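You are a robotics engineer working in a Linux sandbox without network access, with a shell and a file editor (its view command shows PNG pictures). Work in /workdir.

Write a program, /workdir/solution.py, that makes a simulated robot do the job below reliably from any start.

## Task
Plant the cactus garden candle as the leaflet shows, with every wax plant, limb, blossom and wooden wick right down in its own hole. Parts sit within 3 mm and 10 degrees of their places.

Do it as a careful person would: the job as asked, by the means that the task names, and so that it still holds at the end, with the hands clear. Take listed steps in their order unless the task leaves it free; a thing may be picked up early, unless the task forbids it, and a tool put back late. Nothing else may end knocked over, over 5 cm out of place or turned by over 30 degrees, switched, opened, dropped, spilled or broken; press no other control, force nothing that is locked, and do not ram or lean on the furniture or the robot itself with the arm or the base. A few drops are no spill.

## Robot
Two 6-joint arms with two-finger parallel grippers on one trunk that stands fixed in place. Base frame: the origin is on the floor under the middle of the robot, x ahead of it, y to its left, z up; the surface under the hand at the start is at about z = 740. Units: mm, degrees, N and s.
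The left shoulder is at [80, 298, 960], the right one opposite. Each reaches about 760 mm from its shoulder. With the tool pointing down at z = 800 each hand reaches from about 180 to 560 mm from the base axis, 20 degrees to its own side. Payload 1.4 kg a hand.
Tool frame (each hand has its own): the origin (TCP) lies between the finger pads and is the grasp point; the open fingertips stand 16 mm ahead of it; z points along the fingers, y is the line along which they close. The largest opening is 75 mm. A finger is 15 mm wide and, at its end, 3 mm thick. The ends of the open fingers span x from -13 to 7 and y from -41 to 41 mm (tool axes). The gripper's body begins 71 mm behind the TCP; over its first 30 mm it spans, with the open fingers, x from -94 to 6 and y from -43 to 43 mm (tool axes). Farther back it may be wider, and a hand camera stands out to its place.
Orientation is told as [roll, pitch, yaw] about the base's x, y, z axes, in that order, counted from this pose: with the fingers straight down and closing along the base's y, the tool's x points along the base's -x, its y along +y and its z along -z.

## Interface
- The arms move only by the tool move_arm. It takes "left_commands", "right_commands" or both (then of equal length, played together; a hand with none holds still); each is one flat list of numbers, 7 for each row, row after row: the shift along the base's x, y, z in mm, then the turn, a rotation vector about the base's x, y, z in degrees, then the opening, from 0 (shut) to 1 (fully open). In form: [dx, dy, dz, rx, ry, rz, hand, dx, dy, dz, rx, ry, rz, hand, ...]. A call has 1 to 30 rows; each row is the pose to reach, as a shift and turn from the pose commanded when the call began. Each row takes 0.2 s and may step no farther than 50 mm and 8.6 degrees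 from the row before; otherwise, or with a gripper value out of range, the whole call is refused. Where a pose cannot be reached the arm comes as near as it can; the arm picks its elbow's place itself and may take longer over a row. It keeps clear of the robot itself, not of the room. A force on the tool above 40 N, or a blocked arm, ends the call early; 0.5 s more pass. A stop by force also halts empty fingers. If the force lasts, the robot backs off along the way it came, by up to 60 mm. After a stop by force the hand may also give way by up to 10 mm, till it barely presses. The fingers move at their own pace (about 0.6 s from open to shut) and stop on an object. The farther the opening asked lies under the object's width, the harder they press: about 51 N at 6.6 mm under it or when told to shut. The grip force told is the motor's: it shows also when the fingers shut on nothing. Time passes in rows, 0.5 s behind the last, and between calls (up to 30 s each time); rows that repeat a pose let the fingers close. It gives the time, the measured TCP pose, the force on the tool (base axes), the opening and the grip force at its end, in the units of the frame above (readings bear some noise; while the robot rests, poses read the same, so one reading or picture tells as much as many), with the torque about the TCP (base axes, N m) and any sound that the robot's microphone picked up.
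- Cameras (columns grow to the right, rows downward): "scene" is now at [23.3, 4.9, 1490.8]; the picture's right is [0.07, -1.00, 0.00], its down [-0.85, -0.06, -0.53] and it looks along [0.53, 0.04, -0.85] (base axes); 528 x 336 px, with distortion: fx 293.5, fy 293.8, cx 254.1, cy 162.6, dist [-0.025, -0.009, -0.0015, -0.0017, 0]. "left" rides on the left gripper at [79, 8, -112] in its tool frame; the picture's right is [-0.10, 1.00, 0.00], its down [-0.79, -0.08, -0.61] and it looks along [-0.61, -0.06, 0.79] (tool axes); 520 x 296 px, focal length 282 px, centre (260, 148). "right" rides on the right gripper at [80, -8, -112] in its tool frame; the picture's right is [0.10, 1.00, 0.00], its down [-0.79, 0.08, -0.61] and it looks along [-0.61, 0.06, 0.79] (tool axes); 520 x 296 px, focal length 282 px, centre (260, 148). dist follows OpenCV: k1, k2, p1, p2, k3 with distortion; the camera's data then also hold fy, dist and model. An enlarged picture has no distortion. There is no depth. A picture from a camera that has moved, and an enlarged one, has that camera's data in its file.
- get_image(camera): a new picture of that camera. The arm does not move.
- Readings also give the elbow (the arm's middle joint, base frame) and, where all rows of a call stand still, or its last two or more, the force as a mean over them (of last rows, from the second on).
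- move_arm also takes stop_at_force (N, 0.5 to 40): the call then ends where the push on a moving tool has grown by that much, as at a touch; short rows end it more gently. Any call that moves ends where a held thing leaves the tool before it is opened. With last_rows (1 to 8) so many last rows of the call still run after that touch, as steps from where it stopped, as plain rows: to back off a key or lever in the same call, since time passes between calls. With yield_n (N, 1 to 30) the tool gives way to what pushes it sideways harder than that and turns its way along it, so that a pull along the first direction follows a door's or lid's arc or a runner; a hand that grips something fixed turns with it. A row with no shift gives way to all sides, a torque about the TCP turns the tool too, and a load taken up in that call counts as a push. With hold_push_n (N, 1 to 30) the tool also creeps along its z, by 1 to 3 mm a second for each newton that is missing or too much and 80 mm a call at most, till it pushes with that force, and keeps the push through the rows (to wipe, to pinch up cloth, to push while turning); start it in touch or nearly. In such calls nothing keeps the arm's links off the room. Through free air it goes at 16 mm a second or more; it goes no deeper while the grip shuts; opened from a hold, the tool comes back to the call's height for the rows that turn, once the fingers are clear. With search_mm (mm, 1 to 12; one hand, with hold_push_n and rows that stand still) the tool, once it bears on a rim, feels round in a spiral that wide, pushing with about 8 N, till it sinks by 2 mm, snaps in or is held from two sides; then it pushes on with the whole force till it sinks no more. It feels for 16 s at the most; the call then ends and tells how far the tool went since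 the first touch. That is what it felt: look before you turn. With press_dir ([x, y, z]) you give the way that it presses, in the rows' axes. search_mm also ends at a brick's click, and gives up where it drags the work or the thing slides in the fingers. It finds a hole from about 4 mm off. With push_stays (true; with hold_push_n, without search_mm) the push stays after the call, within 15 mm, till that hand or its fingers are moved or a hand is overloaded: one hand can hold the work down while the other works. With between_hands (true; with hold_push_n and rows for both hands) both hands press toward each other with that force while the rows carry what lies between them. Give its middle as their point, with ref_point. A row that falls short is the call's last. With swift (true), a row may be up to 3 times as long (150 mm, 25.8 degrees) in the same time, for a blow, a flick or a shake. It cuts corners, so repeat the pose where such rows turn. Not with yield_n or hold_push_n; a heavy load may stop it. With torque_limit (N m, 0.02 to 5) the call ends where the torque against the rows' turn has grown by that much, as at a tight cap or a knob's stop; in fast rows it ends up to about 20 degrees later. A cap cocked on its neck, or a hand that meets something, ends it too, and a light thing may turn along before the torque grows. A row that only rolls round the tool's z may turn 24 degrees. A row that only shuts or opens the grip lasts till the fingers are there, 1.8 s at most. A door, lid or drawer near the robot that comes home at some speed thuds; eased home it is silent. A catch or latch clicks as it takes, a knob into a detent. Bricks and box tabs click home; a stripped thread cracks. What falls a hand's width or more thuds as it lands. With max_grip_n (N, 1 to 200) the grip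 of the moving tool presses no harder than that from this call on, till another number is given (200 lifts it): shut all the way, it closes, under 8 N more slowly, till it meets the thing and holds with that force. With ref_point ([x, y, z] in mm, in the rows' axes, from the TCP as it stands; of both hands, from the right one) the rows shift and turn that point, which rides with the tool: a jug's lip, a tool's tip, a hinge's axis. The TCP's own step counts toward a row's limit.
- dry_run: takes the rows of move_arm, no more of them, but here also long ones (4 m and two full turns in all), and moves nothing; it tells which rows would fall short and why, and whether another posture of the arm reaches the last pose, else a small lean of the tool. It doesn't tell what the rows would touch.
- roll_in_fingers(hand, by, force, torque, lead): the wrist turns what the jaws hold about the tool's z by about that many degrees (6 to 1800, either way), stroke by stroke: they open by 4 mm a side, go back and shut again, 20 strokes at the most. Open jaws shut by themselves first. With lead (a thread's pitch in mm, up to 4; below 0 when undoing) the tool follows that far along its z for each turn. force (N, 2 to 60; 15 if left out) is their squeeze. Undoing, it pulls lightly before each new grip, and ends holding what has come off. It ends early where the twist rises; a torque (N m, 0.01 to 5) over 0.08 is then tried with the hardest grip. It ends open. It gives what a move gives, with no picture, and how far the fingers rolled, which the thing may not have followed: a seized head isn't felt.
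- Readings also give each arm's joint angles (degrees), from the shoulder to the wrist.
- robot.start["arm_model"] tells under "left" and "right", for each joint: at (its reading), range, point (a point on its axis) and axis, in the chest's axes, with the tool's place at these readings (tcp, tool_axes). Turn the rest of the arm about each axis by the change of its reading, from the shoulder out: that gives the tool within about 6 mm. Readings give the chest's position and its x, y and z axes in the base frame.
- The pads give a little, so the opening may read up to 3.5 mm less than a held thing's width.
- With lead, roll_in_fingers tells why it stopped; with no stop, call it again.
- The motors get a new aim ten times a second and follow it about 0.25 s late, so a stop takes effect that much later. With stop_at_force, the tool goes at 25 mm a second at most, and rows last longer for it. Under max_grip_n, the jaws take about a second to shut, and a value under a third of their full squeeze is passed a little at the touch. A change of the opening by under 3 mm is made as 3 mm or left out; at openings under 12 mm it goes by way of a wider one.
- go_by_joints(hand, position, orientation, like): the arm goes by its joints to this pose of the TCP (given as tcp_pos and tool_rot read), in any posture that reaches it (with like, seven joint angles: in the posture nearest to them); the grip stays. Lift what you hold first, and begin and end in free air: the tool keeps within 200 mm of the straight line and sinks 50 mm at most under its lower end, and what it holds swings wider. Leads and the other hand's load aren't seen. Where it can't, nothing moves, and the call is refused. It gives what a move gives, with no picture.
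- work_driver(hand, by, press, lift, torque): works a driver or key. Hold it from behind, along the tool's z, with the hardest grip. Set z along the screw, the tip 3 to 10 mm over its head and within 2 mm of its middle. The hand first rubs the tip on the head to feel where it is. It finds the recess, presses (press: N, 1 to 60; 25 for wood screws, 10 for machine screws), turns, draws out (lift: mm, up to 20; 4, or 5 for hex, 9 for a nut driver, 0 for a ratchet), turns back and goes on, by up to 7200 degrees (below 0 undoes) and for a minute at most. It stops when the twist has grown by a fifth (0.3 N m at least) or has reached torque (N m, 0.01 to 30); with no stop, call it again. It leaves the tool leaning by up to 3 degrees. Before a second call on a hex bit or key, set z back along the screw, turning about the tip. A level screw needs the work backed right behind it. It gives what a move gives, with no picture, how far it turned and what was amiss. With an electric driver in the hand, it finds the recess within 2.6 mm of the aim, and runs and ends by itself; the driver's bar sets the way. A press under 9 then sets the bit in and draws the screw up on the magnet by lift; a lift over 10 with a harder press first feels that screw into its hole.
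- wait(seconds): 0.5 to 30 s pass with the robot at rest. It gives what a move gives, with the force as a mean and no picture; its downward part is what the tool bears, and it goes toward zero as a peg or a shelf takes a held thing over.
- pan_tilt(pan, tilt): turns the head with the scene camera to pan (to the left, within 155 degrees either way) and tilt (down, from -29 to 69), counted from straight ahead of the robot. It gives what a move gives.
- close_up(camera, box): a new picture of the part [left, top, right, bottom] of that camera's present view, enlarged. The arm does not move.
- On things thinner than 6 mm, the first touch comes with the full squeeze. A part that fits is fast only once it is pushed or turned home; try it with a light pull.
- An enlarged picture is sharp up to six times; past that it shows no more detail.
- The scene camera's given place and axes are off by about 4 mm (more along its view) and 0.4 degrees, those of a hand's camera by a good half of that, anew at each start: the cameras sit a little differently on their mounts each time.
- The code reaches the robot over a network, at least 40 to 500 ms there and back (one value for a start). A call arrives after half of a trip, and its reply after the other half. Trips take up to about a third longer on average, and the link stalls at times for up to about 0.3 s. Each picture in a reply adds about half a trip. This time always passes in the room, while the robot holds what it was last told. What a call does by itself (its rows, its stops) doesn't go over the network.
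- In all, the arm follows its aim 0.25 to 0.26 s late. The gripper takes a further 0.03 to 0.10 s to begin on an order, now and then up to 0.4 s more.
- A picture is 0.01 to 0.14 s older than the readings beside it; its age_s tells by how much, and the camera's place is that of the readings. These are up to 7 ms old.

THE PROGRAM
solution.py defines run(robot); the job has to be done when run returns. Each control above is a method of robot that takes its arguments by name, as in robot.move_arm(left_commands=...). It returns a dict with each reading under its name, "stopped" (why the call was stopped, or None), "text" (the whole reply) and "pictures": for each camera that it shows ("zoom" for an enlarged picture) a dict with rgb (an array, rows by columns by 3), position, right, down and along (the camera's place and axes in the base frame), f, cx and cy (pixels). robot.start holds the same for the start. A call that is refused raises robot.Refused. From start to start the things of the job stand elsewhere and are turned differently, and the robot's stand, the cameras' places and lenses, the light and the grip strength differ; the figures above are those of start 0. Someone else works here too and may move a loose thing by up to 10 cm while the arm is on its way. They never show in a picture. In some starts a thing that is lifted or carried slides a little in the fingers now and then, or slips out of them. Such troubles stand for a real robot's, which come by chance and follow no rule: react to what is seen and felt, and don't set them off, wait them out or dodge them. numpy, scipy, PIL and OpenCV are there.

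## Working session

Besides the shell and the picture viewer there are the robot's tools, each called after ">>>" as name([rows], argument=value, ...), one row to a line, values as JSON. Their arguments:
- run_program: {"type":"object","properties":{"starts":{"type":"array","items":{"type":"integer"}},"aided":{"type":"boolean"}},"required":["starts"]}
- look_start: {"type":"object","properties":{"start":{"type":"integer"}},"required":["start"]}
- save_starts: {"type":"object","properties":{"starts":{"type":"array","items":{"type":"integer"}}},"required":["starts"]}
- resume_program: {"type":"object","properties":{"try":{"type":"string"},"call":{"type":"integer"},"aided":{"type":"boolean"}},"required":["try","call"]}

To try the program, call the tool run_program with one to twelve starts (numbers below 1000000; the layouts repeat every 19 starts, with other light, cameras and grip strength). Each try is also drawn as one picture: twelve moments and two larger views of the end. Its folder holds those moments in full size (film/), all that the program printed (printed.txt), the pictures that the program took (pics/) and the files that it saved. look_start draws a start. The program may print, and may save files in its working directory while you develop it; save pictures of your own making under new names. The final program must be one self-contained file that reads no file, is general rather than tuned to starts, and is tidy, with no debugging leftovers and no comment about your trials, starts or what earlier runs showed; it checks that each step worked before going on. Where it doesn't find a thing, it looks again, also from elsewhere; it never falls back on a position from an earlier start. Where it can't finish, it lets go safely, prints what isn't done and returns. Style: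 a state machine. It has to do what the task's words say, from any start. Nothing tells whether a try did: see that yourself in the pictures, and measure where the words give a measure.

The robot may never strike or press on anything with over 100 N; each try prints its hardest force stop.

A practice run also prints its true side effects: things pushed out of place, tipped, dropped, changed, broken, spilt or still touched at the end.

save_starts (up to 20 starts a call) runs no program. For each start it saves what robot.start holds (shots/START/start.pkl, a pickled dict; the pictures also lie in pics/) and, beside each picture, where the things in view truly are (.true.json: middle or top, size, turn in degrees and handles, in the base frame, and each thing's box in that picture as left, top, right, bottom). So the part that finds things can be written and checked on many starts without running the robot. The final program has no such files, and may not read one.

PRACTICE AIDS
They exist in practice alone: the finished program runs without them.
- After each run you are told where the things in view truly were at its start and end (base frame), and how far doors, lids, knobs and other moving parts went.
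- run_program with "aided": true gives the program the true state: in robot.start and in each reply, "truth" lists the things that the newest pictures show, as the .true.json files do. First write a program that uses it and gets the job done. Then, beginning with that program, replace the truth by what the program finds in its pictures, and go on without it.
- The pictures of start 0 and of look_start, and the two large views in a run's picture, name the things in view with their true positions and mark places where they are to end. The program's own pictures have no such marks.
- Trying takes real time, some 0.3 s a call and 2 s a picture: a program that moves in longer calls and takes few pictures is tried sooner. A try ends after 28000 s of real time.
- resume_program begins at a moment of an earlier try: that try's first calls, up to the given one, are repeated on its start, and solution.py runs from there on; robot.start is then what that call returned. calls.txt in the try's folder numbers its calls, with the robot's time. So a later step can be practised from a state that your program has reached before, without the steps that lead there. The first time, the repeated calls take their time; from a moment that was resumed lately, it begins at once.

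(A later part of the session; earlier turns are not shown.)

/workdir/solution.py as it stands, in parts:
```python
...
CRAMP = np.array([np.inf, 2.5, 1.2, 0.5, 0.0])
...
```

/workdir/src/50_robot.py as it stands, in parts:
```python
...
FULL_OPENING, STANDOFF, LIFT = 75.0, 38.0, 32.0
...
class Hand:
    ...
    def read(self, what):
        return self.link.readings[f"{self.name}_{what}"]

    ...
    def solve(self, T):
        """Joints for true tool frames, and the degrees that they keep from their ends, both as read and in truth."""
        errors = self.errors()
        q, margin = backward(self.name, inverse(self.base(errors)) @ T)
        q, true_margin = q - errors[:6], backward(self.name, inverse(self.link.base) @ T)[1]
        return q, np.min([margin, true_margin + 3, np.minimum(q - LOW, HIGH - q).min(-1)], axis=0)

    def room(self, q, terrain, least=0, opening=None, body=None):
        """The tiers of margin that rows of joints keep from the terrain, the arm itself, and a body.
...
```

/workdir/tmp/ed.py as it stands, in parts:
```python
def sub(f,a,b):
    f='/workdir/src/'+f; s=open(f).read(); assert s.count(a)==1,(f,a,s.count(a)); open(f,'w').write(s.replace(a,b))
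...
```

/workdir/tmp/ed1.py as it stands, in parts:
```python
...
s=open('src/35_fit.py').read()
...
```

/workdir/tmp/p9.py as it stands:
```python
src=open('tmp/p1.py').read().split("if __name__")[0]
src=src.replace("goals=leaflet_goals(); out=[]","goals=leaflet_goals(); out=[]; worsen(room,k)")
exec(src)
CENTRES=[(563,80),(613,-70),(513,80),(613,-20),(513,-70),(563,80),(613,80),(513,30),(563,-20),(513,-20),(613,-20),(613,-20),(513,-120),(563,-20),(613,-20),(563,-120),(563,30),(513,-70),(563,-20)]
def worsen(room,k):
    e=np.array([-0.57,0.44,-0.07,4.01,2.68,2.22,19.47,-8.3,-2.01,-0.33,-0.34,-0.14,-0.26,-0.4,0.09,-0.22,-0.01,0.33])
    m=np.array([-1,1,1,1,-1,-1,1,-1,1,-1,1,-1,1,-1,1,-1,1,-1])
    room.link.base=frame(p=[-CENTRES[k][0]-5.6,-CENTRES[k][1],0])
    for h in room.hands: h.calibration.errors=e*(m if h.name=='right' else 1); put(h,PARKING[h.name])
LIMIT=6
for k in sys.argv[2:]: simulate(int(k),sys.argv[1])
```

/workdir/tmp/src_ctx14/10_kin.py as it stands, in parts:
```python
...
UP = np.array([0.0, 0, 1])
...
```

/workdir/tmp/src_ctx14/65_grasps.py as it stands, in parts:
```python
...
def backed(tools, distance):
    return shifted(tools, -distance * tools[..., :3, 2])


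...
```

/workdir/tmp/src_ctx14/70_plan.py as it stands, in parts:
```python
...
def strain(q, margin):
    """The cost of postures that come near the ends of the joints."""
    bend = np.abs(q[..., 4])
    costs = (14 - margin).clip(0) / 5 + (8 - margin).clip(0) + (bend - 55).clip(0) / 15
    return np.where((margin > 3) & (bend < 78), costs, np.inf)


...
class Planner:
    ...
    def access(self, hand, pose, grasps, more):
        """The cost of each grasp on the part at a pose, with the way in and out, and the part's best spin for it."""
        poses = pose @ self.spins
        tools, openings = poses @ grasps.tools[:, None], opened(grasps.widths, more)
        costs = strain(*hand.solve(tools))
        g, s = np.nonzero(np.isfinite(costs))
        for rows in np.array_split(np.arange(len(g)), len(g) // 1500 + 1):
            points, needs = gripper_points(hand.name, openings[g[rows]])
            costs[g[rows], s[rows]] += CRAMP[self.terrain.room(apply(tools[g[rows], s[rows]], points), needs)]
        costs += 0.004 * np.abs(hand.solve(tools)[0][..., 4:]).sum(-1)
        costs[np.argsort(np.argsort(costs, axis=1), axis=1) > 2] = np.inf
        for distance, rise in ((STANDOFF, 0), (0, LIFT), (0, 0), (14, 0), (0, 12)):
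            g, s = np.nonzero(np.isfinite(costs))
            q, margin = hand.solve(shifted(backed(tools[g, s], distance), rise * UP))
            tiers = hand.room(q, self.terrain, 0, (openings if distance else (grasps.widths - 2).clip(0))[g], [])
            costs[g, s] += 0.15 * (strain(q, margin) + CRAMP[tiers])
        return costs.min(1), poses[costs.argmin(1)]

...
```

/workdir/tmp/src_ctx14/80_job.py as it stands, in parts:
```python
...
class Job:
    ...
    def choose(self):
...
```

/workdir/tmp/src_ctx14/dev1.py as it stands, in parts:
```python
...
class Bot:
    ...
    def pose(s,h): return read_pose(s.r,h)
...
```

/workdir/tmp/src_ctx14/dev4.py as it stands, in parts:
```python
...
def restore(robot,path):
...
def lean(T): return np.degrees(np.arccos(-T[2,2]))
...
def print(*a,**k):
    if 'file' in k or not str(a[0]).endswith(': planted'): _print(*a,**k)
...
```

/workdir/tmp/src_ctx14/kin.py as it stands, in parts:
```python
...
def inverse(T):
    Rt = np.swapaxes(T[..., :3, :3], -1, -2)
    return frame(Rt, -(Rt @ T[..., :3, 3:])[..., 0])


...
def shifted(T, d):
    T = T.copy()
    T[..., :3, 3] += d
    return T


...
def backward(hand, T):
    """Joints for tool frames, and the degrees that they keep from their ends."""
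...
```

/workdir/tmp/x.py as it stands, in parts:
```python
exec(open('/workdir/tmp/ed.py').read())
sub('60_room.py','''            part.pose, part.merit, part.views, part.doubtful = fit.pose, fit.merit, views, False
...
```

```bash
cd /workdir && export OMP_NUM_THREADS=1 && cat src/75_goals.py; cat tmp/t.py | head -20; python tmp/t.py 064_start120 1150 1300 | cut -c1-200; python tmp/t.py 064_start115 1300 1400 | cut -c1-200; grep pink runs/064_start12[08]/trace.txt | grep refit | cut -c1-170
```

```text
# ------------------------------------------------------------------ the job
@dataclass(eq=False)
class Goal:
    """A hole that the leaflet shows a part in: in the trough, or on the part of another goal."""
    step: int
    name: str
    place: np.ndarray
    carrier: object = None
    part: Part = None
    failures: float = 0

    def ready(self):
        return not self.carrier or self.carrier.part is not None and self.carrier.part.pose is not None

    @property
    def kind(self):
        return self.name.split(" ", 1)[1]

    def poses(self):
        """The pose that the leaflet shows and, at a cost, one that looks the same."""
        pose = self.carrier.part.pose @ self.place if self.carrier else self.place
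        return [(pose, 0.0)] + [(pose @ SPINS[2][1], 25.0)] * (SYMMETRY[self.kind] == 2)

    def holds(self, pose, distance, degrees):
        return pose is not None and self.ready() and same_place(self.kind, pose, self.poses()[0][0], distance, degrees)


def leaflet_goals():
    """The leaflet's steps: the cacti and wicks, then the rosettes, then the limbs and blossoms."""
    def in_trough(step, name, hole):
        return Goal(step, name, frame(axis_turn(2, -90), (*TROUGH_HOLES[hole][:2], WAX)))

    def on(carrier, name, x, z, yaw=0):
        return Goal(4, name, frame(axis_turn(2, yaw), (x, 0, z)), carrier)

    barrel, trunk, pad, _, _, small = first = [in_trough(2, name, hole) for name, hole in (
        ("green large barrel", "large barrel"), ("green trunk", "trunk"), ("lime large pad", "large pad"),
        ("brown wick", "left wick"), ("brown wick", "right wick"), ("teal small barrel", "small barrel"))]
    rosettes = [in_trough(3, f"{colour} {kind}", colour + " rosette") for kind, colour in KIT if "rose" in kind]
    return first + rosettes + [on(trunk, "green arm", -32, 41), on(trunk, "green arm", 32, 53),
                               on(pad, "lime small pad", -12.5, 53, 180), on(pad, "lime small pad", 12.5, 53),
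                               on(trunk, "yellow blossom", 0, 87), on(barrel, "pink blossom", 0, 38),
                               on(small, "orange blossom", 0, 28)]
import sys,re
run,a,b=sys.argv[1],int(sys.argv[2]),int(sys.argv[3]); on=False
for l in open(f'runs/{run}/trace.txt'):
    m=re.match(r'\w+ @(\d+)',l)
    if m: on=a<=int(m[1])<=b
    if on:
        l=re.sub(r' (gap  )?F \[.*','',l.rstrip()); l=re.sub(r'np.float64|array','',l); l=re.sub(r'\s+',' ',l); l=re.sub(r' cpu\d+','',l)
        l=l.replace('agree ','a').replace('clash ','c').replace('spill ','s').replace('[ ','[').replace(' ]',']').replace('part at ','')
        print(('\n' if m else ' |')+l[:190],end='')

insert @1155 t1991 | l creep [0.6 0.3 0.9] | press 1.5 0 [-3.5 -0.1 -0.5] | press 1.5 0 [0.1 -1.3 -0.9] | press 0.5 0 [0.7 -2.6 -0.3] | refit#96 lime small pad True a0.09 c0.00 s0.00 moved [0.9 0.5 0.
release @1163 t2005 | refit#97 lime small pad True a0.61 c0.00 s0.00 moved [0.2 -0.3 -0.8] [1. 0.3 -0.6] l(1.0)[-2. -1.] r(0.4)[-0.2 -0.1]
take_stock @1168 t2012 | holes 12.0 shift 0.2
choose @1176 t2026
pick @1176 t2026 lime small pad left cost 10.1 lean 60 w 24 at [-55. 275. 763.] tilt 1 | l creep [0.2 0.2 1.1] | refit#98 lime small pad True a0.83 c0.00 s0.00 moved [0.2 0.4 -0.] [-0.2 0. 0.1] l(2.0)
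check_hold @1187 t2056 | closed left 21.8 15.7 | refit#99 lime small pad True a0.57 c0.00 s0.00 moved [0.3 -0.6 -0.1] [-0.7 -0.8 -0.4] l(1.0)[-0.2 0.]
plan_on @1190 t2056
line_up @1190 t2056 cost 5.9 lean 60 to [31. -106. 836.] | anchor left 9.1 | l creep [-1.3 1.2 -3.9] | refit#100 lime large pad True a0.81 c0.00 s0.00 moved [-0.1 -0. -0.1] [0.6 -0.3 0.5] l(2.0)[-0.7 
insert @1206 t2079 | TROUBLE the left arm does not reach there
recover @1206 t2079
check_hold @1207 t2084 | closed left 21.8 17.1 | refit#103 lime small pad True a0.47 c0.00 s0.00 moved [0.4 -0.3 -0.2] [-0.6 -0.6 -0.3] l(0.3)[-0. -0.]
plan_on @1208 t2084
line_up @1208 t2084 cost 5.6 lean 61 to [30. -107. 836.] | TROUBLE the left arm does not reach there
recover @1210 t2087
check_hold @1211 t2089 | closed left 21.8 17.5 | refit#104 lime small pad True a0.10 c0.00 s0.00 moved [0.1 0.1 -0.2] [0. 0. 0.] l(2.0)[-0. -0.6]
plan_on @1213 t2089
line_up @1213 t2089 cost 5.0 lean 61 to [30. -107. 836.] | TROUBLE the left arm does not reach there
recover @1215 t2093
check_hold @1216 t2095 | closed left 20.2 16.1 | refit#105 lime small pad True a0.07 c0.00 s0.00 moved [-0. 1.1 1.3] [0. 0.1 0.] l(2.0)[1.1 2.3]
plan_on @1218 t2095
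line_up @1218 t2095 cost 5.3 lean 61 to [30. -107. 836.] | TROUBLE the left arm does not reach there
recover @1220 t2098
check_hold @1221 t2100 | closed left 20.2 16.6 | refit#106 lime small pad True a0.06 c0.00 s0.00 moved [0.2 -0.5 0.1] [-0.2 0.2 0.1] l(2.0)[-0.1 0.7]
plan_on @1223 t2100
line_up @1223 t2100 cost 3.2 lean 60 to [-55. 275. 763.] | l creep [1. -0.1 0.1] | refit#107 lime small pad True FAR a0.34 c0.00 s0.00 moved [1.7 -6.7 -1.] [-14.2 2.9 0.6] l(0.4)[-0.2 -0.1] r(0.5)[-0.
plan_on @1235 t2124
set_down @1235 t2124 | l creep [1.3 -0.3 1.]
take_stock @1243 t2147 | holes 12.0 shift 0.2 | identify lime [-151. -50. 759.] [('lime small pad', ([-151. , -59.6, 753.3]), ([0.1 , 0.99, 0.02]), (0.98))]
choose @1259 t2167
pick @1259 t2167 yellow blossom left cost 1.7 lean 45 w 22 at [-117. -114. 757.] tilt 0 | l creep [-0.7 0.6 -0.7] | refit#108 yellow blossom True a0.86 c0.00 s0.00 moved [-0.1 -0.2 0.1] [0.3 -0. 0.] l
check_hold @1272 t2202 | closed left 20.5 16.8 | refit#109 yellow blossom True a0.37 c0.00 s0.00 moved [-0.2 -0.5 0.6] [-0.4 1.3 0.1] l(1.0)[-0.1 0.5]
plan_on @1274 t2202
line_up @1274 t2202 cost 0.9 lean 47 to [30. 5. 870.] | l creep [0.5 -2.2 3.2] | refit#110 green trunk True a0.66 c0.01 s0.00 moved [-0. 0. 0.] [-0.4 -0.1 0.9] l(2.0)[0.6 0.6] r(2.3)[1. 0.4] | refit#1
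insert @1287 t2222 | l creep [0.1 0.8 -1.5] | press 1.5 0 [-2.7 1.4 0.9] | press 1.5 0 [1.2 -0.3 0.6] | press 0.5 0 [0. -0.3 0.8] | refit#113 yellow blossom True a0.05 c0.00 s0.00 moved [0.6 0.2 -0.5]
release @1295 t2236 | refit#114 yellow blossom True a0.62 c0.00 s0.00 moved [-0. -0.2 0.] [1. 0.2 -0.2] l(1.0)[-1.3 0.1] r(0.4)[-0. -0.]
take_stock @1300 t2243 | holes 12.0 shift 0.2

check_hold @1305 t1707 | closed right 20.6 16.1 | refit#109 yellow blossom True a0.56 c0.00 s0.00 moved [-0.3 -0.5 -0.2] [-0.6 0.1 -0.] r(1.0)[0.2 -0.3]
plan_on @1307 t1707
line_up @1307 t1707 cost 9.3 lean 1 to [-150. -200. 763.] | r creep [-0. -0.2 1.3] | refit#110 yellow blossom True a0.45 c0.00 s0.00 moved [-0.8 -0.2 1.4] [-0.1 0.4 0.] l(0.4)[0. -0.] r(0.4)[0.1 -0.1]
insert @1322 t1725 | r creep [1.1 -0.4 0.9] | r creep [-0.8 -0.2 0.1] | press 1.5 0 [0.3 -0.1 6.9] | press 0.8 2.5 [-0.1 0.5 4.9] | press 1.5 0 [1. 0.6 -0.] | press 0.5 0 [1. 0.7 0.1] | refit#111 yell
release @1332 t1745 | !! stopped in row 3 (right hand): the held thing left the tool; the commanded pose is now the measured one [] | anchor right 0.0 | TROUBLE the right arm did not get through: stop
recover @1335 t1748
take_stock @1337 t1753 | holes 11.0 shift 0.1
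choose @1345 t1764
pick @1345 t1764 yellow blossom right cost 4.7 lean 53 w 22 at [-150. -200. 764.] tilt 1 | r creep [-0. 0. 0.4] | refit#112 yellow blossom True a0.80 c0.00 s0.00 moved [-0.1 -0.2 -0.1] [0.4 0.3 -0.] r
check_hold @1355 t1784 | closed right 20.3 17.4 | refit#113 yellow blossom True a0.46 c0.00 s0.00 moved [-0.5 0.2 -0.1] [0.1 2.1 -0.1] r(1.0)[0.1 -0.]
plan_on @1358 t1784
line_up @1358 t1784 cost 0.1 lean 56 to [29. 5. 870.] | r creep [1.2 0.3 2.7] | anchor left 6.8 | refit#114 green trunk True a0.64 c0.00 s0.00 moved [0. 0. 0.] [-0.1 0.2 1.] l(2.0)[0.7 0.8] r(2.0)[0.9
insert @1375 t1801 | r creep [0.2 -1.2 -0.6] | r creep [-1.1 -0.3 -1.4] | r creep [0.8 0.1 2.4] | press 1.5 0 [-2.3 -1. 0.3] | press 1.5 0 [-0.6 -0.9 -0.1] | press 0.5 0 [-0.1 -0.1 0.5] | refit#117 ye
release @1385 t1816 | refit#118 yellow blossom True a0.57 c0.00 s0.00 moved [-0.2 0.1 -0.4] [-0.5 -0.4 0.] l(0.4)[-0.2 0.3] r(1.0)[0.2 0.5]
take_stock @1390 t1821 | holes 12.0 shift 0.1
choose @1398 t1833
pick @1398 t1833 pink blossom left cost 2.2 lean 45 w 22 at [-105. 301. 757.] tilt 0 | l creep [-1.1 1.5 -0.5] | refit#119 pink blossom True a0.86 c0.00 s0.00 moved [0.4 0.2 0.4] [0.3 0.1 -0.] l(0.4)[
runs/064_start120/trace.txt:   refit#115 pink blossom True agree 0.84 clash 0.00 spill 0.00 moved [0.2 0.6 0.1] [0.3 0.2 0. ] l(0.4)[0.1 0.1] s(1.0)[-0.2 -0. ]
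runs/064_start120/trace.txt:   refit#116 pink blossom True agree 0.48 clash 0.00 spill 0.00 moved [-0.2  0.1  0.7] [-0.  -0.5 -0. ] l(1.0)[-0.7  0.5] s(1.0)[-0.6  0.4]
runs/064_start120/trace.txt:   refit#117 pink blossom True agree 0.41 clash 0.00 spill 0.00 moved [ 0.2  0.2 -0. ] [ 0.1 -0.  -0. ] l(0.4)[-0. -0.]
runs/064_start120/trace.txt:   refit#118 pink blossom True agree 0.55 clash 0.00 spill 0.00 moved [-1.9  0.   0.5] [-0.  -0.1  1.2] l(0.4)[0.1 0.2] r(0.4)[-0.1  0. ] s(1.
runs/064_start120/trace.txt:   refit#121 pink blossom True agree 0.43 clash 0.00 spill 0.00 moved [-1.7 -0.8  0.1] [-0.1  0.2  0. ] l(0.3)[-0.2  0.2] r(0.3)[ 0.2 -0.1] l(
runs/064_start120/trace.txt:   refit#122 pink blossom True agree 0.13 clash 0.00 spill 0.02 moved [ 1.4 -0.1  0.9] [ 0.4 -0.8 -0. ] l(0.3)[0.1 0.1] r(1.0)[ 0.3 -0.7]
runs/064_start120/trace.txt:   refit#123 pink blossom True agree 0.59 clash 0.00 spill 0.00 moved [ 0.   0.2 -0.3] [-0.4  0.1  0.1] l(0.3)[ 0.  -0.1] r(1.0)[1.4 0.6]
runs/064_start120/trace.txt:   refit#154 pink blossom True agree 0.56 clash 0.00 spill 0.00 moved [ 0.2 -0.1 -0.4] [ 0.4  0.3 -0.2] r(0.4)[-0.1 -0.1]
runs/064_start128/trace.txt:   refit#112 pink blossom True agree 0.83 clash 0.00 spill 0.03 moved [-2.1  2.1 -0.9] [ 0.   0.1 -0. ] l(0.4)[ 0.3 -0.7]
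runs/064_start128/trace.txt:   refit#113 pink blossom True agree 0.57 clash 0.00 spill 0.00 moved [-0.3  0.1 -1.6] [ 0.3 -1.4  0. ] l(0.4)[-0.  -0.2]
runs/064_start128/trace.txt:   refit#116 pink blossom True agree 0.48 clash 0.00 spill 0.00 moved [ 2.6 -1.  -1.1] [ 1.1  0.9 -0.1] l(0.3)[-0. -0.] r(0.3)[-0.1  0. ] s(0.
runs/064_start128/trace.txt:   refit#117 pink blossom True agree 0.15 clash 0.00 spill 0.00 moved [ 0.2 -0.3 -0.5] [ 0.1  0.2 -0. ] l(1.0)[0.1 0.2] r(0.3)[ 0. -0.]
runs/064_start128/trace.txt:   refit#118 pink blossom True agree 0.70 clash 0.00 spill 0.00 moved [ 0.3 -0.1 -0.6] [-0.6  0.4  0.1] l(1.0)[0.2 0. ] r(0.3)[-0.1 -0.1]
runs/064_start128/trace.txt:   refit#142 pink blossom True agree 0.46 clash 0.00 spill 0.00 moved [ 0.3 -0.1 -0.8] [ 0.4  0.6 -0.1] r(0.4)[-0.1 -0.3]
```

```bash
cd /workdir && export OMP_NUM_THREADS=1 && cat > tmp/a8.py <<'EOF'
import os,sys
os.chdir('/workdir/tmp'); os.makedirs('w_start120',exist_ok=True); os.chdir('w_start120')
import glob
for f in sorted(glob.glob('/workdir/src/[0-9]*.py'))+['/workdir/src/dev3.py','/workdir/src/dev4.py']: exec(compile(open(f).read(),f,'exec'))
class R:
    class Refused(Exception): pass
    start={}
job,name=restore(R(),'/workdir/runs/%s/cp/%s.pkl'%tuple(sys.argv[1:3])); job.room.wary=False
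st=job.choose(); w=job.way; print(job.part,st.__name__,'cost %.1f'%w.cost,w.hand.name,'lean %.0f'%lean(job.part.pose@w.grasp),'w',w.width,'target',None if w.target is None else w.target[:3,3])
if w.target is not None:
    h=w.hand
    for d,r in ((0,0),(0,12),(0,18),(0,LIFT),(STANDOFF,0)):
        T=shifted(backed(w.target@w.grasp,d),r*UP); q,m=h.solve(T)
        print(d,r,q.round(0),'margin %.1f true %.1f'%(m,backward(h.name,inverse(job.room.link.base)@T)[1]+3))
EOF
python tmp/a8.py 064_start120 1176; python tmp/t.py 064_start120 1300 1500 | cut -c1-130 | grep -v "^take\|^choose\|^check\|^plan"
```

```text
lime small pad pick cost 10.1 left lean 60 w 24.0 target [  30.82 -106.15  835.9 ]
0 0 [-39.  72.  35.  22.  39. -11.] margin 7.5 true 11.4
0 12 [-39.  72.  33.  25.  39. -11.] margin 6.1 true 10.1
0 18 [-39.  72.  32.  26.  39. -11.] margin 5.4 true 9.3
0 32.0 [-39.  72.  28.  29.  39. -11.] margin 3.3 true 7.3
38.0 0 [-42.  62.  50.  19.  41. -13.] margin 21.6 true 25.9

pick @1308 t2258 pink blossom left cost 11.9 lean 8 w 22 at [-103. 377. 761.] tilt 179 | l creep [1.2 0.2 -0.] | refit#115 pink bl
hand_over @1324 t2292 cost 11.3 w 22 | r creep [2. -0. 2.7] | refit#117 pink blossom True a0.41 c0.00 s0.00 moved [0.2 0.2 -0.] [0
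line_up @1347 t2332 cost 2.0 lean 76 to [26. 98. 821.] | r creep [1.5 1.3 4.9] | refit#119 green large barrel True a0.78 c0.00 s0.
insert @1363 t2362 | r creep [0.3 -0.2 1.4] | press 1.5 0 [-1.9 -0.4 7.2] | press 0.8 2.5 [-2.3 -1. 1.2] | press 1.5 0 [-0.9 0.4 -
release @1372 t2383 | refit#123 pink blossom True a0.59 c0.00 s0.00 moved [0. 0.2 -0.3] [-0.4 0.1 0.1] l(0.3)[0. -0.1] r(1.0)[1.4 
pick @1387 t2408 orange blossom right cost 2.2 lean 45 w 22 at [-109. -292. 757.] tilt 0 | r creep [0. -0.8 0.3] | refit#124 orang
line_up @1399 t2433 cost 2.1 lean 44 to [-32. 20. 811.] | r creep [1. 1.3 4.4] | refit#126 teal small barrel True a0.85 c0.00 s0.0
insert @1412 t2455 | r creep [2.2 -0.3 3.8] | r creep [-1.2 1.4 -0.6] | r creep [-1.1 -0.6 -2.4] | press 1.5 0 [-2.8 -1.1 2.7] | p
release @1422 t2474 | refit#130 orange blossom True a0.47 c0.00 s0.00 moved [0. 0.1 -0.] [-1.7 -0.8 0.1] l(0.4)[-0. -0.] r(1.0)[0.
pick @1435 t2495 lime small pad left cost 8.1 lean 1 w 24 at [-151. -60. 753.] tilt 89 | l creep [0.5 -0.4 1.9] | refit#131 lime s
line_up @1449 t2529 cost 0.3 lean 89 to [30. -107. 836.] | l creep [-0.2 -0.5 -0.2] | refit#133 lime large pad True a0.79 c0.00 s0
insert @1464 t2554 | l creep [-1. 1.2 -1.4] | l creep [0.2 -1. -0.4] | l creep [-0.2 -0.5 -0.1] | press 1.5 0 [-1.3 0.9 1.] | pres
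release @1475 t2573 | refit#137 lime small pad True a0.48 c0.00 s0.00 moved [0.1 -0.3 0.4] [-0.6 0.9 0.5] l(1.0)[-1.7 1.4] r(0.3)[
inspect @1490 t2598 | refit#138 green large barrel True a0.74 c0.00 s0.00 moved [-0.3 0.1 -0.] [0.6 -1.7 0.3] r(0.4)[0.2 0.3] s(1.
```

```bash
cd /workdir && export OMP_NUM_THREADS=1 && python - <<'EOF'
exec(open('/workdir/tmp/ed.py').read())
sub('70_plan.py','''            costs[g, s] += 0.15 * (strain(q, margin) + CRAMP[tiers])
''','''            costs[g, s] += 0.15 * (strain(q, margin) + CRAMP[tiers]) + 0.5 * (8 - margin).clip(0)
''')
EOF
python tmp/a8.py 064_start120 1176; (timeout 500 python tmp/p9.py . 1 6 > tmp/p9_new_a.txt &  timeout 500 python tmp/p9.py . 3 15 > tmp/p9_new_b.txt; wait); cat tmp/p9_new_?.txt; sh build.sh; python tmp/unused.py | head -3; head -30 solution.py; grep -n "open(\|pickle\|import " solution.py; cp solution.py tmp/final_v1.py
```

```text
lime small pad pick cost 13.9 left lean 60 w 24.0 target [  30.82 -106.15  835.9 ]
0 0 [-39.  72.  35.  22.  39. -11.] margin 7.5 true 11.4
0 12 [-39.  72.  33.  25.  39. -11.] margin 6.1 true 10.1
0 18 [-39.  72.  32.  26.  39. -11.] margin 5.4 true 9.3
0 32.0 [-39.  72.  28.  29.  39. -11.] margin 3.3 true 7.3
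38.0 0 [-42.  62.  50.  19.  41. -13.] margin 21.6 true 25.9
1 -618 trunk: 7.8 L14/w25 PASS w25>53 [3s]; large pad: 10.6 R53/w14 PASS w14 PASS w48>53 [4s]; small pad: 18.5 R46/w24 PASS w10 PASS w24>61 [9s]; small pad: 7.2 L30/w10>30 seat(-55,200) R47/w24>47 [0s]; yellow: 13.6 R0/w22>0 seat(-150,-200) L60/w22>60 [2s]
6 -618 trunk: 8.3 L13/w53 PASS w25>67 [1s]; large pad: 10.8 R38/w14 PASS w14 PASS w48>53 [3s]; purple: 6.8 R45/w31>45 seat(-55,-200) L45/w31>45 [1s]; blue: 9.4 L24/w31>22 seat(-150,200) L30/w31>30 [1s]; small pad: 7.0 L1/w10>0 seat(-55,200) L47/w24>47 [1s]; small pad: 17.7 L46/w24 PASS w10 PASS w24>76 [4s]; pink: 12.1 L8/w22 PASS w22>75 [1s]
3 -618 large barrel: 11.1 L54/w50 PASS w50>60 [2s]; trunk: RESCUE 12.5 L39/w53 PASS w25>53 [6s]; large pad: 10.6 R38/w14 PASS w14 PASS w48>53 [4s]; small barrel: RESCUE 25.6 L61/w37>71 [6s]; small pad: 11.2 L0/w10>0 seat(-55,275) L61/w24>61 [2s]
15 -568 large barrel: RESCUE 16.5 L44/w50>50 seat(-150,200) R38/w50>38 [4s]; trunk: 6.7 L19/w25 PASS w25>38 [2s]; large pad: 10.6 R23/w14 PASS w14 PASS w48>22 [3s]; small pad: 18.3 R40/w24 PASS w10 PASS w24>68 [10s]
unused top run
undefined []
2599 lines; long: []
"""Plants the cactus garden candle as its leaflet shows.

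The holes of the trough and of the stands serve as marks by which the cameras and the soft arms are calibrated.
Each part is found by fitting its shape to the pictures of several cameras. It is taken, passed to the other hand
or put into a stand on the way if need be, lined up over its hole by sight, pressed home, and then looked at again.
The class Job at the end is the state machine.
"""
import re
from contextlib import suppress
from dataclasses import dataclass
from functools import cache, cached_property

import cv2
import numpy as np
from scipy import ndimage
from scipy.sparse.csgraph import dijkstra
from scipy.spatial import ConvexHull, cKDTree
from scipy.spatial.distance import cdist
from scipy.spatial.transform import Rotation


# ---------------------------------------------------------------- geometry
UP = np.array([0.0, 0, 1])
CROSS = np.vstack([np.eye(3), -np.eye(3)])


def rotation(v):
    return cv2.Rodrigues(np.asarray(v, float))[0]


8:import re
9:from contextlib import suppress
10:from dataclasses import dataclass
11:from functools import cache, cached_property
13:import cv2
14:import numpy as np
15:from scipy import ndimage
16:from scipy.sparse.csgraph import dijkstra
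17:from scipy.spatial import ConvexHull, cKDTree
18:from scipy.spatial.distance import cdist
19:from scipy.spatial.transform import Rotation
```

>>> run_program(starts=[114,116,118,119,121,122,123,126])

```text
start 114: the program ran to its end; ended at 2208 s after 1447 calls; force stops 0; side effects: none; picture: runs/065_start114/film.png
truly, at the start (base frame, mm): large barrel cactus middle [566.0, 277.0, 772.0], turned -113.0 degrees; tall cactus trunk middle [442.0, 317.0, 762.0], turned -179.0 degrees; small barrel cactus middle [621.0, 489.0, 758.0], turned 138.0 degrees; large cactus pad middle [603.0, -120.0, 785.0], turned 0.0 degrees; cactus arm middle [373.0, -10.0, 769.0], turned -68.0 degrees; cactus arm middle [571.0, -229.0, 769.0], turned 14.0 degrees; small cactus pad middle [508.0, 275.0, 774.0], turned -90.0 degrees; small cactus pad middle [508.0, 350.0, 774.0], turned -90.0 degrees; pink blossom middle [471.0, 361.0, 760.0], turned 155.0 degrees; yellow blossom middle [483.0, -136.0, 760.0], turned 163.0 degrees; orange blossom middle [542.0, -162.0, 760.0], turned 151.0 degrees; purple rosette middle [360.0, -275.0, 763.0], turned 54.0 degrees; green rosette middle [419.0, 242.0, 762.0], turned 21.0 degrees; red rosette middle [336.0, 189.0, 754.0], turned 136.0 degrees; blue rosette middle [388.0, 403.0, 762.0], turned -4.0 degrees; white rosette middle [356.0, 80.0, 762.0], turned 33.0 degrees
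truly, at the end (base frame, mm): large barrel cactus middle [589.0, 178.0, 797.0], turned -118.0 degrees; tall cactus trunk middle [593.0, 85.0, 822.0], turned -90.0 degrees; small barrel cactus middle [531.0, 100.0, 792.0], turned 107.0 degrees; large cactus pad middle [593.0, -14.0, 805.0], turned -91.0 degrees; cactus arm middle [593.0, 117.0, 836.0], turned -78.0 degrees; cactus arm middle [593.0, 53.0, 848.0], turned 30.0 degrees; small cactus pad middle [593.0, 4.0, 847.0], turned 89.0 degrees; small cactus pad middle [593.0, -32.0, 847.0], turned -91.0 degrees; pink blossom middle [589.0, 178.0, 823.0], turned 135.0 degrees; yellow blossom middle [593.0, 85.0, 872.0], turned 154.0 degrees; orange blossom middle [530.0, 100.0, 813.0], turned 175.0 degrees; purple rosette middle [529.0, 192.0, 788.0], turned 63.0 degrees; green rosette middle [529.0, 148.0, 787.0], turned 11.0 degrees; red rosette middle [529.0, 52.0, 788.0], turned 100.0 degrees; blue rosette middle [529.0, 9.0, 787.0], turned -52.0 degrees; white rosette middle [529.0, -34.0, 787.0], turned 35.0 degrees
green large barrel: planted
green trunk: planted
lime large pad: planted
brown wick: planted
brown wick: planted
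teal small barrel: planted
purple leafy rosette: planted
green plump rosette: planted
red rose: planted
blue plump rosette: planted
white pale rosette: planted
green arm: planted
green arm: planted
lime small pad: planted
lime small pad: planted
yellow blossom: it has not gone into its hole
yellow blossom: planted
pink blossom: planted
orange blossom: planted

start 116: the program ran to its end; ended at 1667 s after 1308 calls; force stops 0; side effects: none; picture: runs/065_start116/film.png
truly, at the start (base frame, mm): large barrel cactus middle [553.0, 280.0, 777.0], turned -90.0 degrees; tall cactus trunk middle [553.0, 355.0, 802.0], turned 0.0 degrees; small barrel cactus middle [566.0, 470.0, 767.0], turned -132.0 degrees; large cactus pad middle [553.0, -120.0, 785.0], turned 0.0 degrees; cactus arm middle [604.0, -150.0, 769.0], turned 155.0 degrees; cactus arm middle [419.0, -113.0, 769.0], turned 134.0 degrees; small cactus pad middle [458.0, 275.0, 774.0], turned -90.0 degrees; small cactus pad middle [458.0, 350.0, 774.0], turned -90.0 degrees; pink blossom middle [413.0, 401.0, 760.0], turned -36.0 degrees; yellow blossom middle [415.0, -170.0, 760.0], turned 177.0 degrees; orange blossom middle [508.0, -192.0, 760.0], turned 46.0 degrees; purple rosette middle [396.0, -53.0, 763.0], turned 121.0 degrees; green rosette middle [355.0, 379.0, 760.0], turned 18.0 degrees; red rosette middle [313.0, 475.0, 763.0], turned -75.0 degrees; blue rosette middle [301.0, 287.0, 762.0], turned 26.0 degrees; white rosette middle [289.0, -59.0, 753.0], turned 54.0 degrees
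truly, at the end (base frame, mm): large barrel cactus middle [539.0, 178.0, 797.0], turned -120.0 degrees; tall cactus trunk middle [543.0, 85.0, 822.0], turned -89.0 degrees; small barrel cactus middle [481.0, 100.0, 792.0], turned -165.0 degrees; large cactus pad middle [543.0, -14.0, 805.0], turned -90.0 degrees; cactus arm middle [544.0, 53.0, 848.0], turned -174.0 degrees; cactus arm middle [543.0, 117.0, 836.0], turned 114.0 degrees; small cactus pad middle [543.0, -32.0, 847.0], turned -90.0 degrees; small cactus pad middle [543.0, 4.0, 847.0], turned 90.0 degrees; pink blossom middle [538.0, 178.0, 823.0], turned -58.0 degrees; yellow blossom middle [543.0, 85.0, 872.0], turned -137.0 degrees; orange blossom middle [481.0, 99.0, 813.0], turned -127.0 degrees; purple rosette middle [479.0, 192.0, 788.0], turned -161.0 degrees; green rosette middle [479.0, 148.0, 787.0], turned 86.0 degrees; red rosette middle [479.0, 52.0, 788.0], turned -158.0 degrees; blue rosette middle [479.0, 9.0, 787.0], turned 1.0 degrees; white rosette middle [479.0, -34.0, 787.0], turned -42.0 degrees
green large barrel: planted
green trunk: planted
lime large pad: planted
brown wick: planted
brown wick: planted
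teal small barrel: planted
purple leafy rosette: planted
green plump rosette: planted
red rose: planted
blue plump rosette: it is not seen before the fingers
blue plump rosette: planted
white pale rosette: planted
green arm: planted
green arm: planted
lime small pad: planted
lime small pad: planted
yellow blossom: planted
pink blossom: planted
orange blossom: planted

start 118: the program ran to its end; ended at 1803 s after 1454 calls; force stops 0; side effects: none; picture: runs/065_start118/film.png
truly, at the start (base frame, mm): large barrel cactus middle [553.0, 130.0, 777.0], turned -90.0 degrees; tall cactus trunk middle [518.0, 215.0, 764.0], turned 147.0 degrees; small barrel cactus middle [516.0, 338.0, 758.0], turned -34.0 degrees; cactus arm middle [600.0, -455.0, 769.0], turned -128.0 degrees; cactus arm middle [400.0, -415.0, 769.0], turned 53.0 degrees; small cactus pad middle [458.0, 125.0, 774.0], turned -90.0 degrees; small cactus pad middle [458.0, 200.0, 774.0], turned -90.0 degrees; pink blossom middle [434.0, 274.0, 760.0], turned 167.0 degrees; orange blossom middle [421.0, -363.0, 760.0], turned -57.0 degrees; purple rosette middle [363.0, -136.0, 763.0], turned -170.0 degrees; green rosette middle [323.0, 55.0, 762.0], turned -62.0 degrees; red rosette middle [606.0, 268.0, 763.0], turned -10.0 degrees; blue rosette middle [306.0, 161.0, 762.0], turned 180.0 degrees; wooden wick middle [363.0, -345.0, 769.0], turned -90.0 degrees; wooden wick middle [363.0, -420.0, 769.0], turned -90.0 degrees; beige work board middle [453.0, -70.0, 751.0], turned -90.0 degrees
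truly, at the end (base frame, mm): large barrel cactus middle [538.0, 28.0, 797.0], turned -100.0 degrees; tall cactus trunk middle [543.0, -65.0, 822.0], turned -90.0 degrees; small barrel cactus middle [481.0, -50.0, 792.0], turned -62.0 degrees; large cactus pad middle [543.0, -164.0, 805.0], turned -90.0 degrees; cactus arm middle [543.0, -97.0, 848.0], turned -98.0 degrees; cactus arm middle [543.0, -33.0, 836.0], turned 27.0 degrees; small cactus pad middle [543.0, -146.0, 847.0], turned 90.0 degrees; small cactus pad middle [543.0, -182.0, 847.0], turned -90.0 degrees; pink blossom middle [538.0, 28.0, 823.0], turned 134.0 degrees; yellow blossom middle [543.0, -65.0, 872.0], turned 46.0 degrees; orange blossom middle [481.0, -50.0, 813.0], turned 8.0 degrees; purple rosette middle [479.0, 42.0, 788.0], turned -153.0 degrees; green rosette middle [479.0, -2.0, 787.0], turned 15.0 degrees; red rosette middle [479.0, -98.0, 788.0], turned -50.0 degrees; blue rosette middle [479.0, -141.0, 787.0], turned 126.0 degrees; white rosette middle [479.0, -184.0, 787.0], turned 163.0 degrees
green large barrel: planted
green trunk: planted
lime large pad: planted
brown wick: planted
brown wick: planted
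teal small barrel: planted
purple leafy rosette: planted
green plump rosette: planted
red rose: planted
blue plump rosette: it has not gone into its hole
blue plump rosette: planted
white pale rosette: planted
green arm: planted
green arm: planted
lime small pad: planted
lime small pad: planted
yellow blossom: planted
pink blossom: planted
orange blossom: planted

start 119: the program ran to its end; ended at 2055 s after 1578 calls; force stops 0; side effects: none; picture: runs/065_start119/film.png
truly, at the start (base frame, mm): large barrel cactus middle [603.0, 280.0, 777.0], turned -90.0 degrees; tall cactus trunk middle [603.0, 355.0, 802.0], turned 0.0 degrees; small barrel cactus middle [697.0, 529.0, 758.0], turned 91.0 degrees; large cactus pad middle [603.0, -120.0, 785.0], turned 0.0 degrees; cactus arm middle [518.0, -219.0, 769.0], turned 130.0 degrees; cactus arm middle [660.0, -158.0, 769.0], turned 102.0 degrees; small cactus pad middle [508.0, 275.0, 774.0], turned -90.0 degrees; small cactus pad middle [508.0, 350.0, 774.0], turned -90.0 degrees; pink blossom middle [540.0, 388.0, 760.0], turned -13.0 degrees; yellow blossom middle [439.0, -78.0, 760.0], turned -12.0 degrees; orange blossom middle [515.0, -167.0, 760.0], turned 11.0 degrees; purple rosette middle [547.0, -284.0, 763.0], turned 151.0 degrees; green rosette middle [411.0, 95.0, 762.0], turned -33.0 degrees; red rosette middle [521.0, 484.0, 754.0], turned 134.0 degrees; blue rosette middle [417.0, 318.0, 762.0], turned 18.0 degrees; white rosette middle [383.0, -151.0, 762.0], turned -122.0 degrees
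truly, at the end (base frame, mm): large barrel cactus middle [590.0, 178.0, 797.0], turned -118.0 degrees; tall cactus trunk middle [596.0, 85.0, 822.0], turned -88.0 degrees; small barrel cactus middle [534.0, 99.0, 792.0], turned 43.0 degrees; large cactus pad middle [598.0, -14.0, 805.0], turned -89.0 degrees; cactus arm middle [595.0, 117.0, 836.0], turned 144.0 degrees; cactus arm middle [597.0, 53.0, 848.0], turned 112.0 degrees; small cactus pad middle [598.0, 4.0, 847.0], turned 91.0 degrees; small cactus pad middle [495.0, -53.0, 762.0], turned 56.0 degrees; pink blossom middle [590.0, 178.0, 823.0], turned 149.0 degrees; yellow blossom middle [596.0, 86.0, 872.0], turned 23.0 degrees; orange blossom middle [534.0, 98.0, 813.0], turned -28.0 degrees; purple rosette middle [530.0, 191.0, 788.0], turned -177.0 degrees; green rosette middle [531.0, 147.0, 787.0], turned -19.0 degrees; red rosette middle [533.0, 51.0, 788.0], turned 109.0 degrees; blue rosette middle [534.0, 8.0, 787.0], turned -41.0 degrees; white rosette middle [535.0, -35.0, 787.0], turned -116.0 degrees
green large barrel: planted
green trunk: planted
lime large pad: planted
brown wick: it is not seen to sit in its hole
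brown wick: planted
teal small barrel: planted
purple leafy rosette: planted
green plump rosette: planted
red rose: planted
blue plump rosette: planted
white pale rosette: planted
green arm: planted
green arm: planted
lime small pad: planted
lime small pad: it has not gone into its hole
lime small pad: it is not seen in the fingers
lime small pad: it is not seen in the fingers
lime small pad: it is not seen in the fingers
yellow blossom: planted
pink blossom: planted
orange blossom: planted
lime small pad: the left arm did not get through: stopped in row 10 (left hand): the held thing left the tool; the commanded pose is now the measured one
lime small pad: the right arm did not get through: stopped in row 6 (right hand): the held thing left the tool; the commanded pose is now the measured one
Not done: the lime small pad is not planted.

start 121: the program ran to its end; ended at 2087 s after 1483 calls; force stops 0; side effects: none; picture: runs/065_start121/film.png
truly, at the start (base frame, mm): large barrel cactus middle [553.0, 230.0, 777.0], turned -89.0 degrees; tall cactus trunk middle [520.0, 237.0, 792.0], turned -90.0 degrees; small barrel cactus middle [527.0, 424.0, 767.0], turned -114.0 degrees; large cactus pad middle [553.0, -170.0, 785.0], turned 0.0 degrees; cactus arm middle [421.0, -367.0, 769.0], turned 3.0 degrees; cactus arm middle [267.0, -271.0, 748.0], turned 90.0 degrees; small cactus pad middle [458.0, 225.0, 774.0], turned -90.0 degrees; small cactus pad middle [458.0, 300.0, 774.0], turned -90.0 degrees; pink blossom middle [417.0, 291.0, 760.0], turned -42.0 degrees; yellow blossom middle [417.0, -111.0, 760.0], turned -110.0 degrees; orange blossom middle [503.0, -214.0, 760.0], turned -92.0 degrees; purple rosette middle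 [631.0, -263.0, 751.0], turned -123.0 degrees; green rosette middle [377.0, -67.0, 762.0], turned -3.0 degrees; red rosette middle [367.0, 152.0, 763.0], turned 109.0 degrees; blue rosette middle [328.0, 299.0, 762.0], turned 78.0 degrees; white rosette middle [551.0, -351.0, 762.0], turned 163.0 degrees
truly, at the end (base frame, mm): large barrel cactus middle [538.0, 128.0, 797.0], turned -112.0 degrees; tall cactus trunk middle [543.0, 35.0, 822.0], turned -92.0 degrees; small barrel cactus middle [481.0, 50.0, 792.0], turned -164.0 degrees; large cactus pad middle [543.0, -64.0, 805.0], turned -88.0 degrees; cactus arm middle [544.0, 67.0, 836.0], turned -20.0 degrees; cactus arm middle [542.0, 3.0, 848.0], turned 125.0 degrees; small cactus pad middle [543.0, -82.0, 847.0], turned -88.0 degrees; small cactus pad middle [542.0, -45.0, 847.0], turned 91.0 degrees; pink blossom middle [538.0, 128.0, 823.0], turned -58.0 degrees; yellow blossom middle [543.0, 35.0, 872.0], turned -100.0 degrees; orange blossom middle [481.0, 50.0, 813.0], turned -95.0 degrees; purple rosette middle [479.0, 142.0, 788.0], turned -88.0 degrees; green rosette middle [479.0, 98.0, 787.0], turned 23.0 degrees; red rosette middle [479.0, 2.0, 788.0], turned 1.0 degrees; blue rosette middle [479.0, -41.0, 787.0], turned 53.0 degrees; white rosette middle [479.0, -84.0, 787.0], turned 2.0 degrees
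green large barrel: planted
green trunk: it is not seen before the fingers
green trunk: planted
lime large pad: planted
brown wick: planted
brown wick: planted
teal small barrel: planted
purple leafy rosette: planted
green plump rosette: planted
red rose: planted
blue plump rosette: planted
white pale rosette: planted
green arm: planted
green arm: planted
lime small pad: planted
lime small pad: planted
yellow blossom: planted
pink blossom: planted
orange blossom: planted

start 122: the program ran to its end; ended at 1840 s after 1407 calls; force stops 0; side effects: none; picture: runs/065_start122/film.png
truly, at the start (base frame, mm): large barrel cactus middle [693.0, 172.0, 763.0], turned 164.0 degrees; tall cactus trunk middle [363.0, 71.0, 762.0], turned 35.0 degrees; small barrel cactus middle [564.0, 207.0, 767.0], turned 12.0 degrees; large cactus pad middle [603.0, -220.0, 785.0], turned 0.0 degrees; cactus arm middle [593.0, -256.0, 769.0], turned 38.0 degrees; cactus arm middle [437.0, -416.0, 769.0], turned 116.0 degrees; small cactus pad middle [508.0, 175.0, 774.0], turned -90.0 degrees; small cactus pad middle [508.0, 250.0, 774.0], turned -90.0 degrees; pink blossom middle [473.0, 345.0, 760.0], turned 103.0 degrees; yellow blossom middle [450.0, -234.0, 760.0], turned -122.0 degrees; orange blossom middle [452.0, -286.0, 760.0], turned 171.0 degrees; purple rosette middle [649.0, -369.0, 763.0], turned -153.0 degrees; green rosette middle [634.0, 233.0, 760.0], turned -106.0 degrees; red rosette middle [443.0, 203.0, 763.0], turned 77.0 degrees; blue rosette middle [357.0, 236.0, 762.0], turned 30.0 degrees; white rosette middle [485.0, -413.0, 762.0], turned 11.0 degrees
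truly, at the end (base frame, mm): large barrel cactus middle [589.0, 78.0, 797.0], turned 102.0 degrees; tall cactus trunk middle [593.0, -15.0, 822.0], turned -88.0 degrees; small barrel cactus middle [531.0, 1.0, 792.0], turned -17.0 degrees; large cactus pad middle [593.0, -114.0, 805.0], turned -87.0 degrees; cactus arm middle [594.0, -46.0, 848.0], turned 80.0 degrees; cactus arm middle [592.0, 17.0, 836.0], turned 122.0 degrees; small cactus pad middle [594.0, -132.0, 847.0], turned -87.0 degrees; small cactus pad middle [592.0, -96.0, 847.0], turned 93.0 degrees; pink blossom middle [589.0, 78.0, 823.0], turned 84.0 degrees; yellow blossom middle [593.0, -15.0, 872.0], turned -104.0 degrees; orange blossom middle [531.0, 1.0, 813.0], turned -173.0 degrees; purple rosette middle [529.0, 92.0, 788.0], turned -107.0 degrees; green rosette middle [529.0, 48.0, 787.0], turned -108.0 degrees; red rosette middle [529.0, -48.0, 788.0], turned 48.0 degrees; blue rosette middle [529.0, -91.0, 787.0], turned -2.0 degrees; white rosette middle [529.0, -134.0, 787.0], turned 131.0 degrees
green large barrel: planted
green trunk: the fingers have not closed on it
green trunk: planted
lime large pad: planted
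brown wick: planted
brown wick: planted
teal small barrel: planted
purple leafy rosette: planted
green plump rosette: planted
red rose: planted
blue plump rosette: planted
white pale rosette: planted
green arm: planted
green arm: planted
lime small pad: planted
lime small pad: planted
yellow blossom: planted
pink blossom: planted
orange blossom: planted

start 123: the program ran to its end; ended at 2206 s after 1458 calls; force stops 0; side effects: none; picture: runs/065_start123/film.png
truly, at the start (base frame, mm): large barrel cactus middle [553.0, 180.0, 777.0], turned -90.0 degrees; tall cactus trunk middle [471.0, 376.0, 762.0], turned -56.0 degrees; small barrel cactus middle [589.0, 263.0, 767.0], turned 167.0 degrees; large cactus pad middle [553.0, -220.0, 785.0], turned 0.0 degrees; cactus arm middle [557.0, -250.0, 769.0], turned 167.0 degrees; cactus arm middle [338.0, -392.0, 769.0], turned -11.0 degrees; small cactus pad middle [458.0, 175.0, 774.0], turned -90.0 degrees; small cactus pad middle [458.0, 250.0, 774.0], turned -90.0 degrees; pink blossom middle [411.0, 339.0, 760.0], turned -137.0 degrees; yellow blossom middle [498.0, -195.0, 760.0], turned 97.0 degrees; orange blossom middle [505.0, -289.0, 760.0], turned -120.0 degrees; purple rosette middle [404.0, -264.0, 763.0], turned -72.0 degrees; green rosette middle [301.0, 10.0, 762.0], turned 122.0 degrees; red rosette middle [315.0, 148.0, 763.0], turned -92.0 degrees; blue rosette middle [339.0, 64.0, 762.0], turned -47.0 degrees; white rosette middle [401.0, -208.0, 762.0], turned -94.0 degrees
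truly, at the end (base frame, mm): large barrel cactus middle [539.0, 78.0, 797.0], turned -110.0 degrees; tall cactus trunk middle [543.0, -15.0, 822.0], turned -91.0 degrees; small barrel cactus middle [481.0, 0.0, 792.0], turned 146.0 degrees; large cactus pad middle [543.0, -114.0, 805.0], turned -90.0 degrees; cactus arm middle [544.0, 17.0, 836.0], turned 132.0 degrees; cactus arm middle [543.0, -47.0, 848.0], turned 80.0 degrees; small cactus pad middle [543.0, -96.0, 847.0], turned 91.0 degrees; small cactus pad middle [543.0, -132.0, 847.0], turned -87.0 degrees; pink blossom middle [538.0, 78.0, 823.0], turned -159.0 degrees; yellow blossom middle [543.0, -15.0, 872.0], turned 87.0 degrees; orange blossom middle [481.0, 0.0, 813.0], turned -69.0 degrees; purple rosette middle [479.0, 92.0, 788.0], turned -40.0 degrees; green rosette middle [479.0, 48.0, 787.0], turned 114.0 degrees; red rosette middle [479.0, -48.0, 788.0], turned 0.0 degrees; blue rosette middle [479.0, -91.0, 787.0], turned -66.0 degrees; white rosette middle [479.0, -134.0, 787.0], turned 14.0 degrees
green large barrel: planted
green trunk: planted
lime large pad: planted
brown wick: planted
brown wick: planted
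teal small barrel: planted
purple leafy rosette: planted
green plump rosette: planted
red rose: it is not seen before the fingers
red rose: planted
blue plump rosette: planted
white pale rosette: planted
green arm: planted
green arm: planted
lime small pad: the left arm did not get through: stopped in row 8 (left hand): the held thing left the tool; the commanded pose is now the measured one
lime small pad: planted
lime small pad: planted
yellow blossom: planted
pink blossom: planted
orange blossom: planted

start 126: the program ran to its end; ended at 1707 s after 1348 calls; force stops 0; side effects: none; picture: runs/065_start126/film.png
truly, at the start (base frame, mm): large barrel cactus middle [553.0, 80.0, 777.0], turned -90.0 degrees; tall cactus trunk middle [570.0, 180.0, 764.0], turned -99.0 degrees; small barrel cactus middle [553.0, 230.0, 772.0], turned -90.0 degrees; large cactus pad middle [553.0, -320.0, 785.0], turned 0.0 degrees; cactus arm middle [420.0, -279.0, 769.0], turned 172.0 degrees; cactus arm middle [482.0, -439.0, 769.0], turned 51.0 degrees; small cactus pad middle [458.0, 75.0, 774.0], turned -90.0 degrees; small cactus pad middle [458.0, 150.0, 774.0], turned -90.0 degrees; pink blossom middle [379.0, 275.0, 760.0], turned 31.0 degrees; yellow blossom middle [415.0, -220.0, 760.0], turned 127.0 degrees; orange blossom middle [392.0, -413.0, 760.0], turned -121.0 degrees; purple rosette middle [313.0, -298.0, 763.0], turned -21.0 degrees; green rosette middle [302.0, -137.0, 762.0], turned 13.0 degrees; red rosette middle [314.0, 76.0, 763.0], turned 178.0 degrees; blue rosette middle [501.0, 270.0, 762.0], turned -154.0 degrees; white rosette middle [405.0, -104.0, 762.0], turned 88.0 degrees
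truly, at the end (base frame, mm): large barrel cactus middle [539.0, -22.0, 797.0], turned -100.0 degrees; tall cactus trunk middle [543.0, -115.0, 822.0], turned -91.0 degrees; small barrel cactus middle [481.0, -100.0, 792.0], turned -121.0 degrees; large cactus pad middle [543.0, -214.0, 805.0], turned -89.0 degrees; cactus arm middle [543.0, -147.0, 848.0], turned -173.0 degrees; cactus arm middle [544.0, -84.0, 836.0], turned 30.0 degrees; small cactus pad middle [543.0, -233.0, 847.0], turned -89.0 degrees; small cactus pad middle [543.0, -196.0, 847.0], turned 91.0 degrees; pink blossom middle [539.0, -23.0, 823.0], turned 30.0 degrees; yellow blossom middle [543.0, -115.0, 872.0], turned 129.0 degrees; orange blossom middle [481.0, -100.0, 813.0], turned -53.0 degrees; purple rosette middle [479.0, -8.0, 788.0], turned 48.0 degrees; green rosette middle [479.0, -52.0, 787.0], turned 35.0 degrees; red rosette middle [479.0, -149.0, 788.0], turned 77.0 degrees; blue rosette middle [479.0, -191.0, 787.0], turned -178.0 degrees; white rosette middle [479.0, -234.0, 787.0], turned 113.0 degrees
green large barrel: planted
green trunk: planted
lime large pad: planted
brown wick: planted
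brown wick: planted
teal small barrel: planted
purple leafy rosette: planted
green plump rosette: planted
red rose: planted
blue plump rosette: planted
white pale rosette: planted
green arm: planted
green arm: planted
lime small pad: planted
lime small pad: planted
yellow blossom: planted
pink blossom: planted
orange blossom: it has not gone into its hole
orange blossom: planted
```

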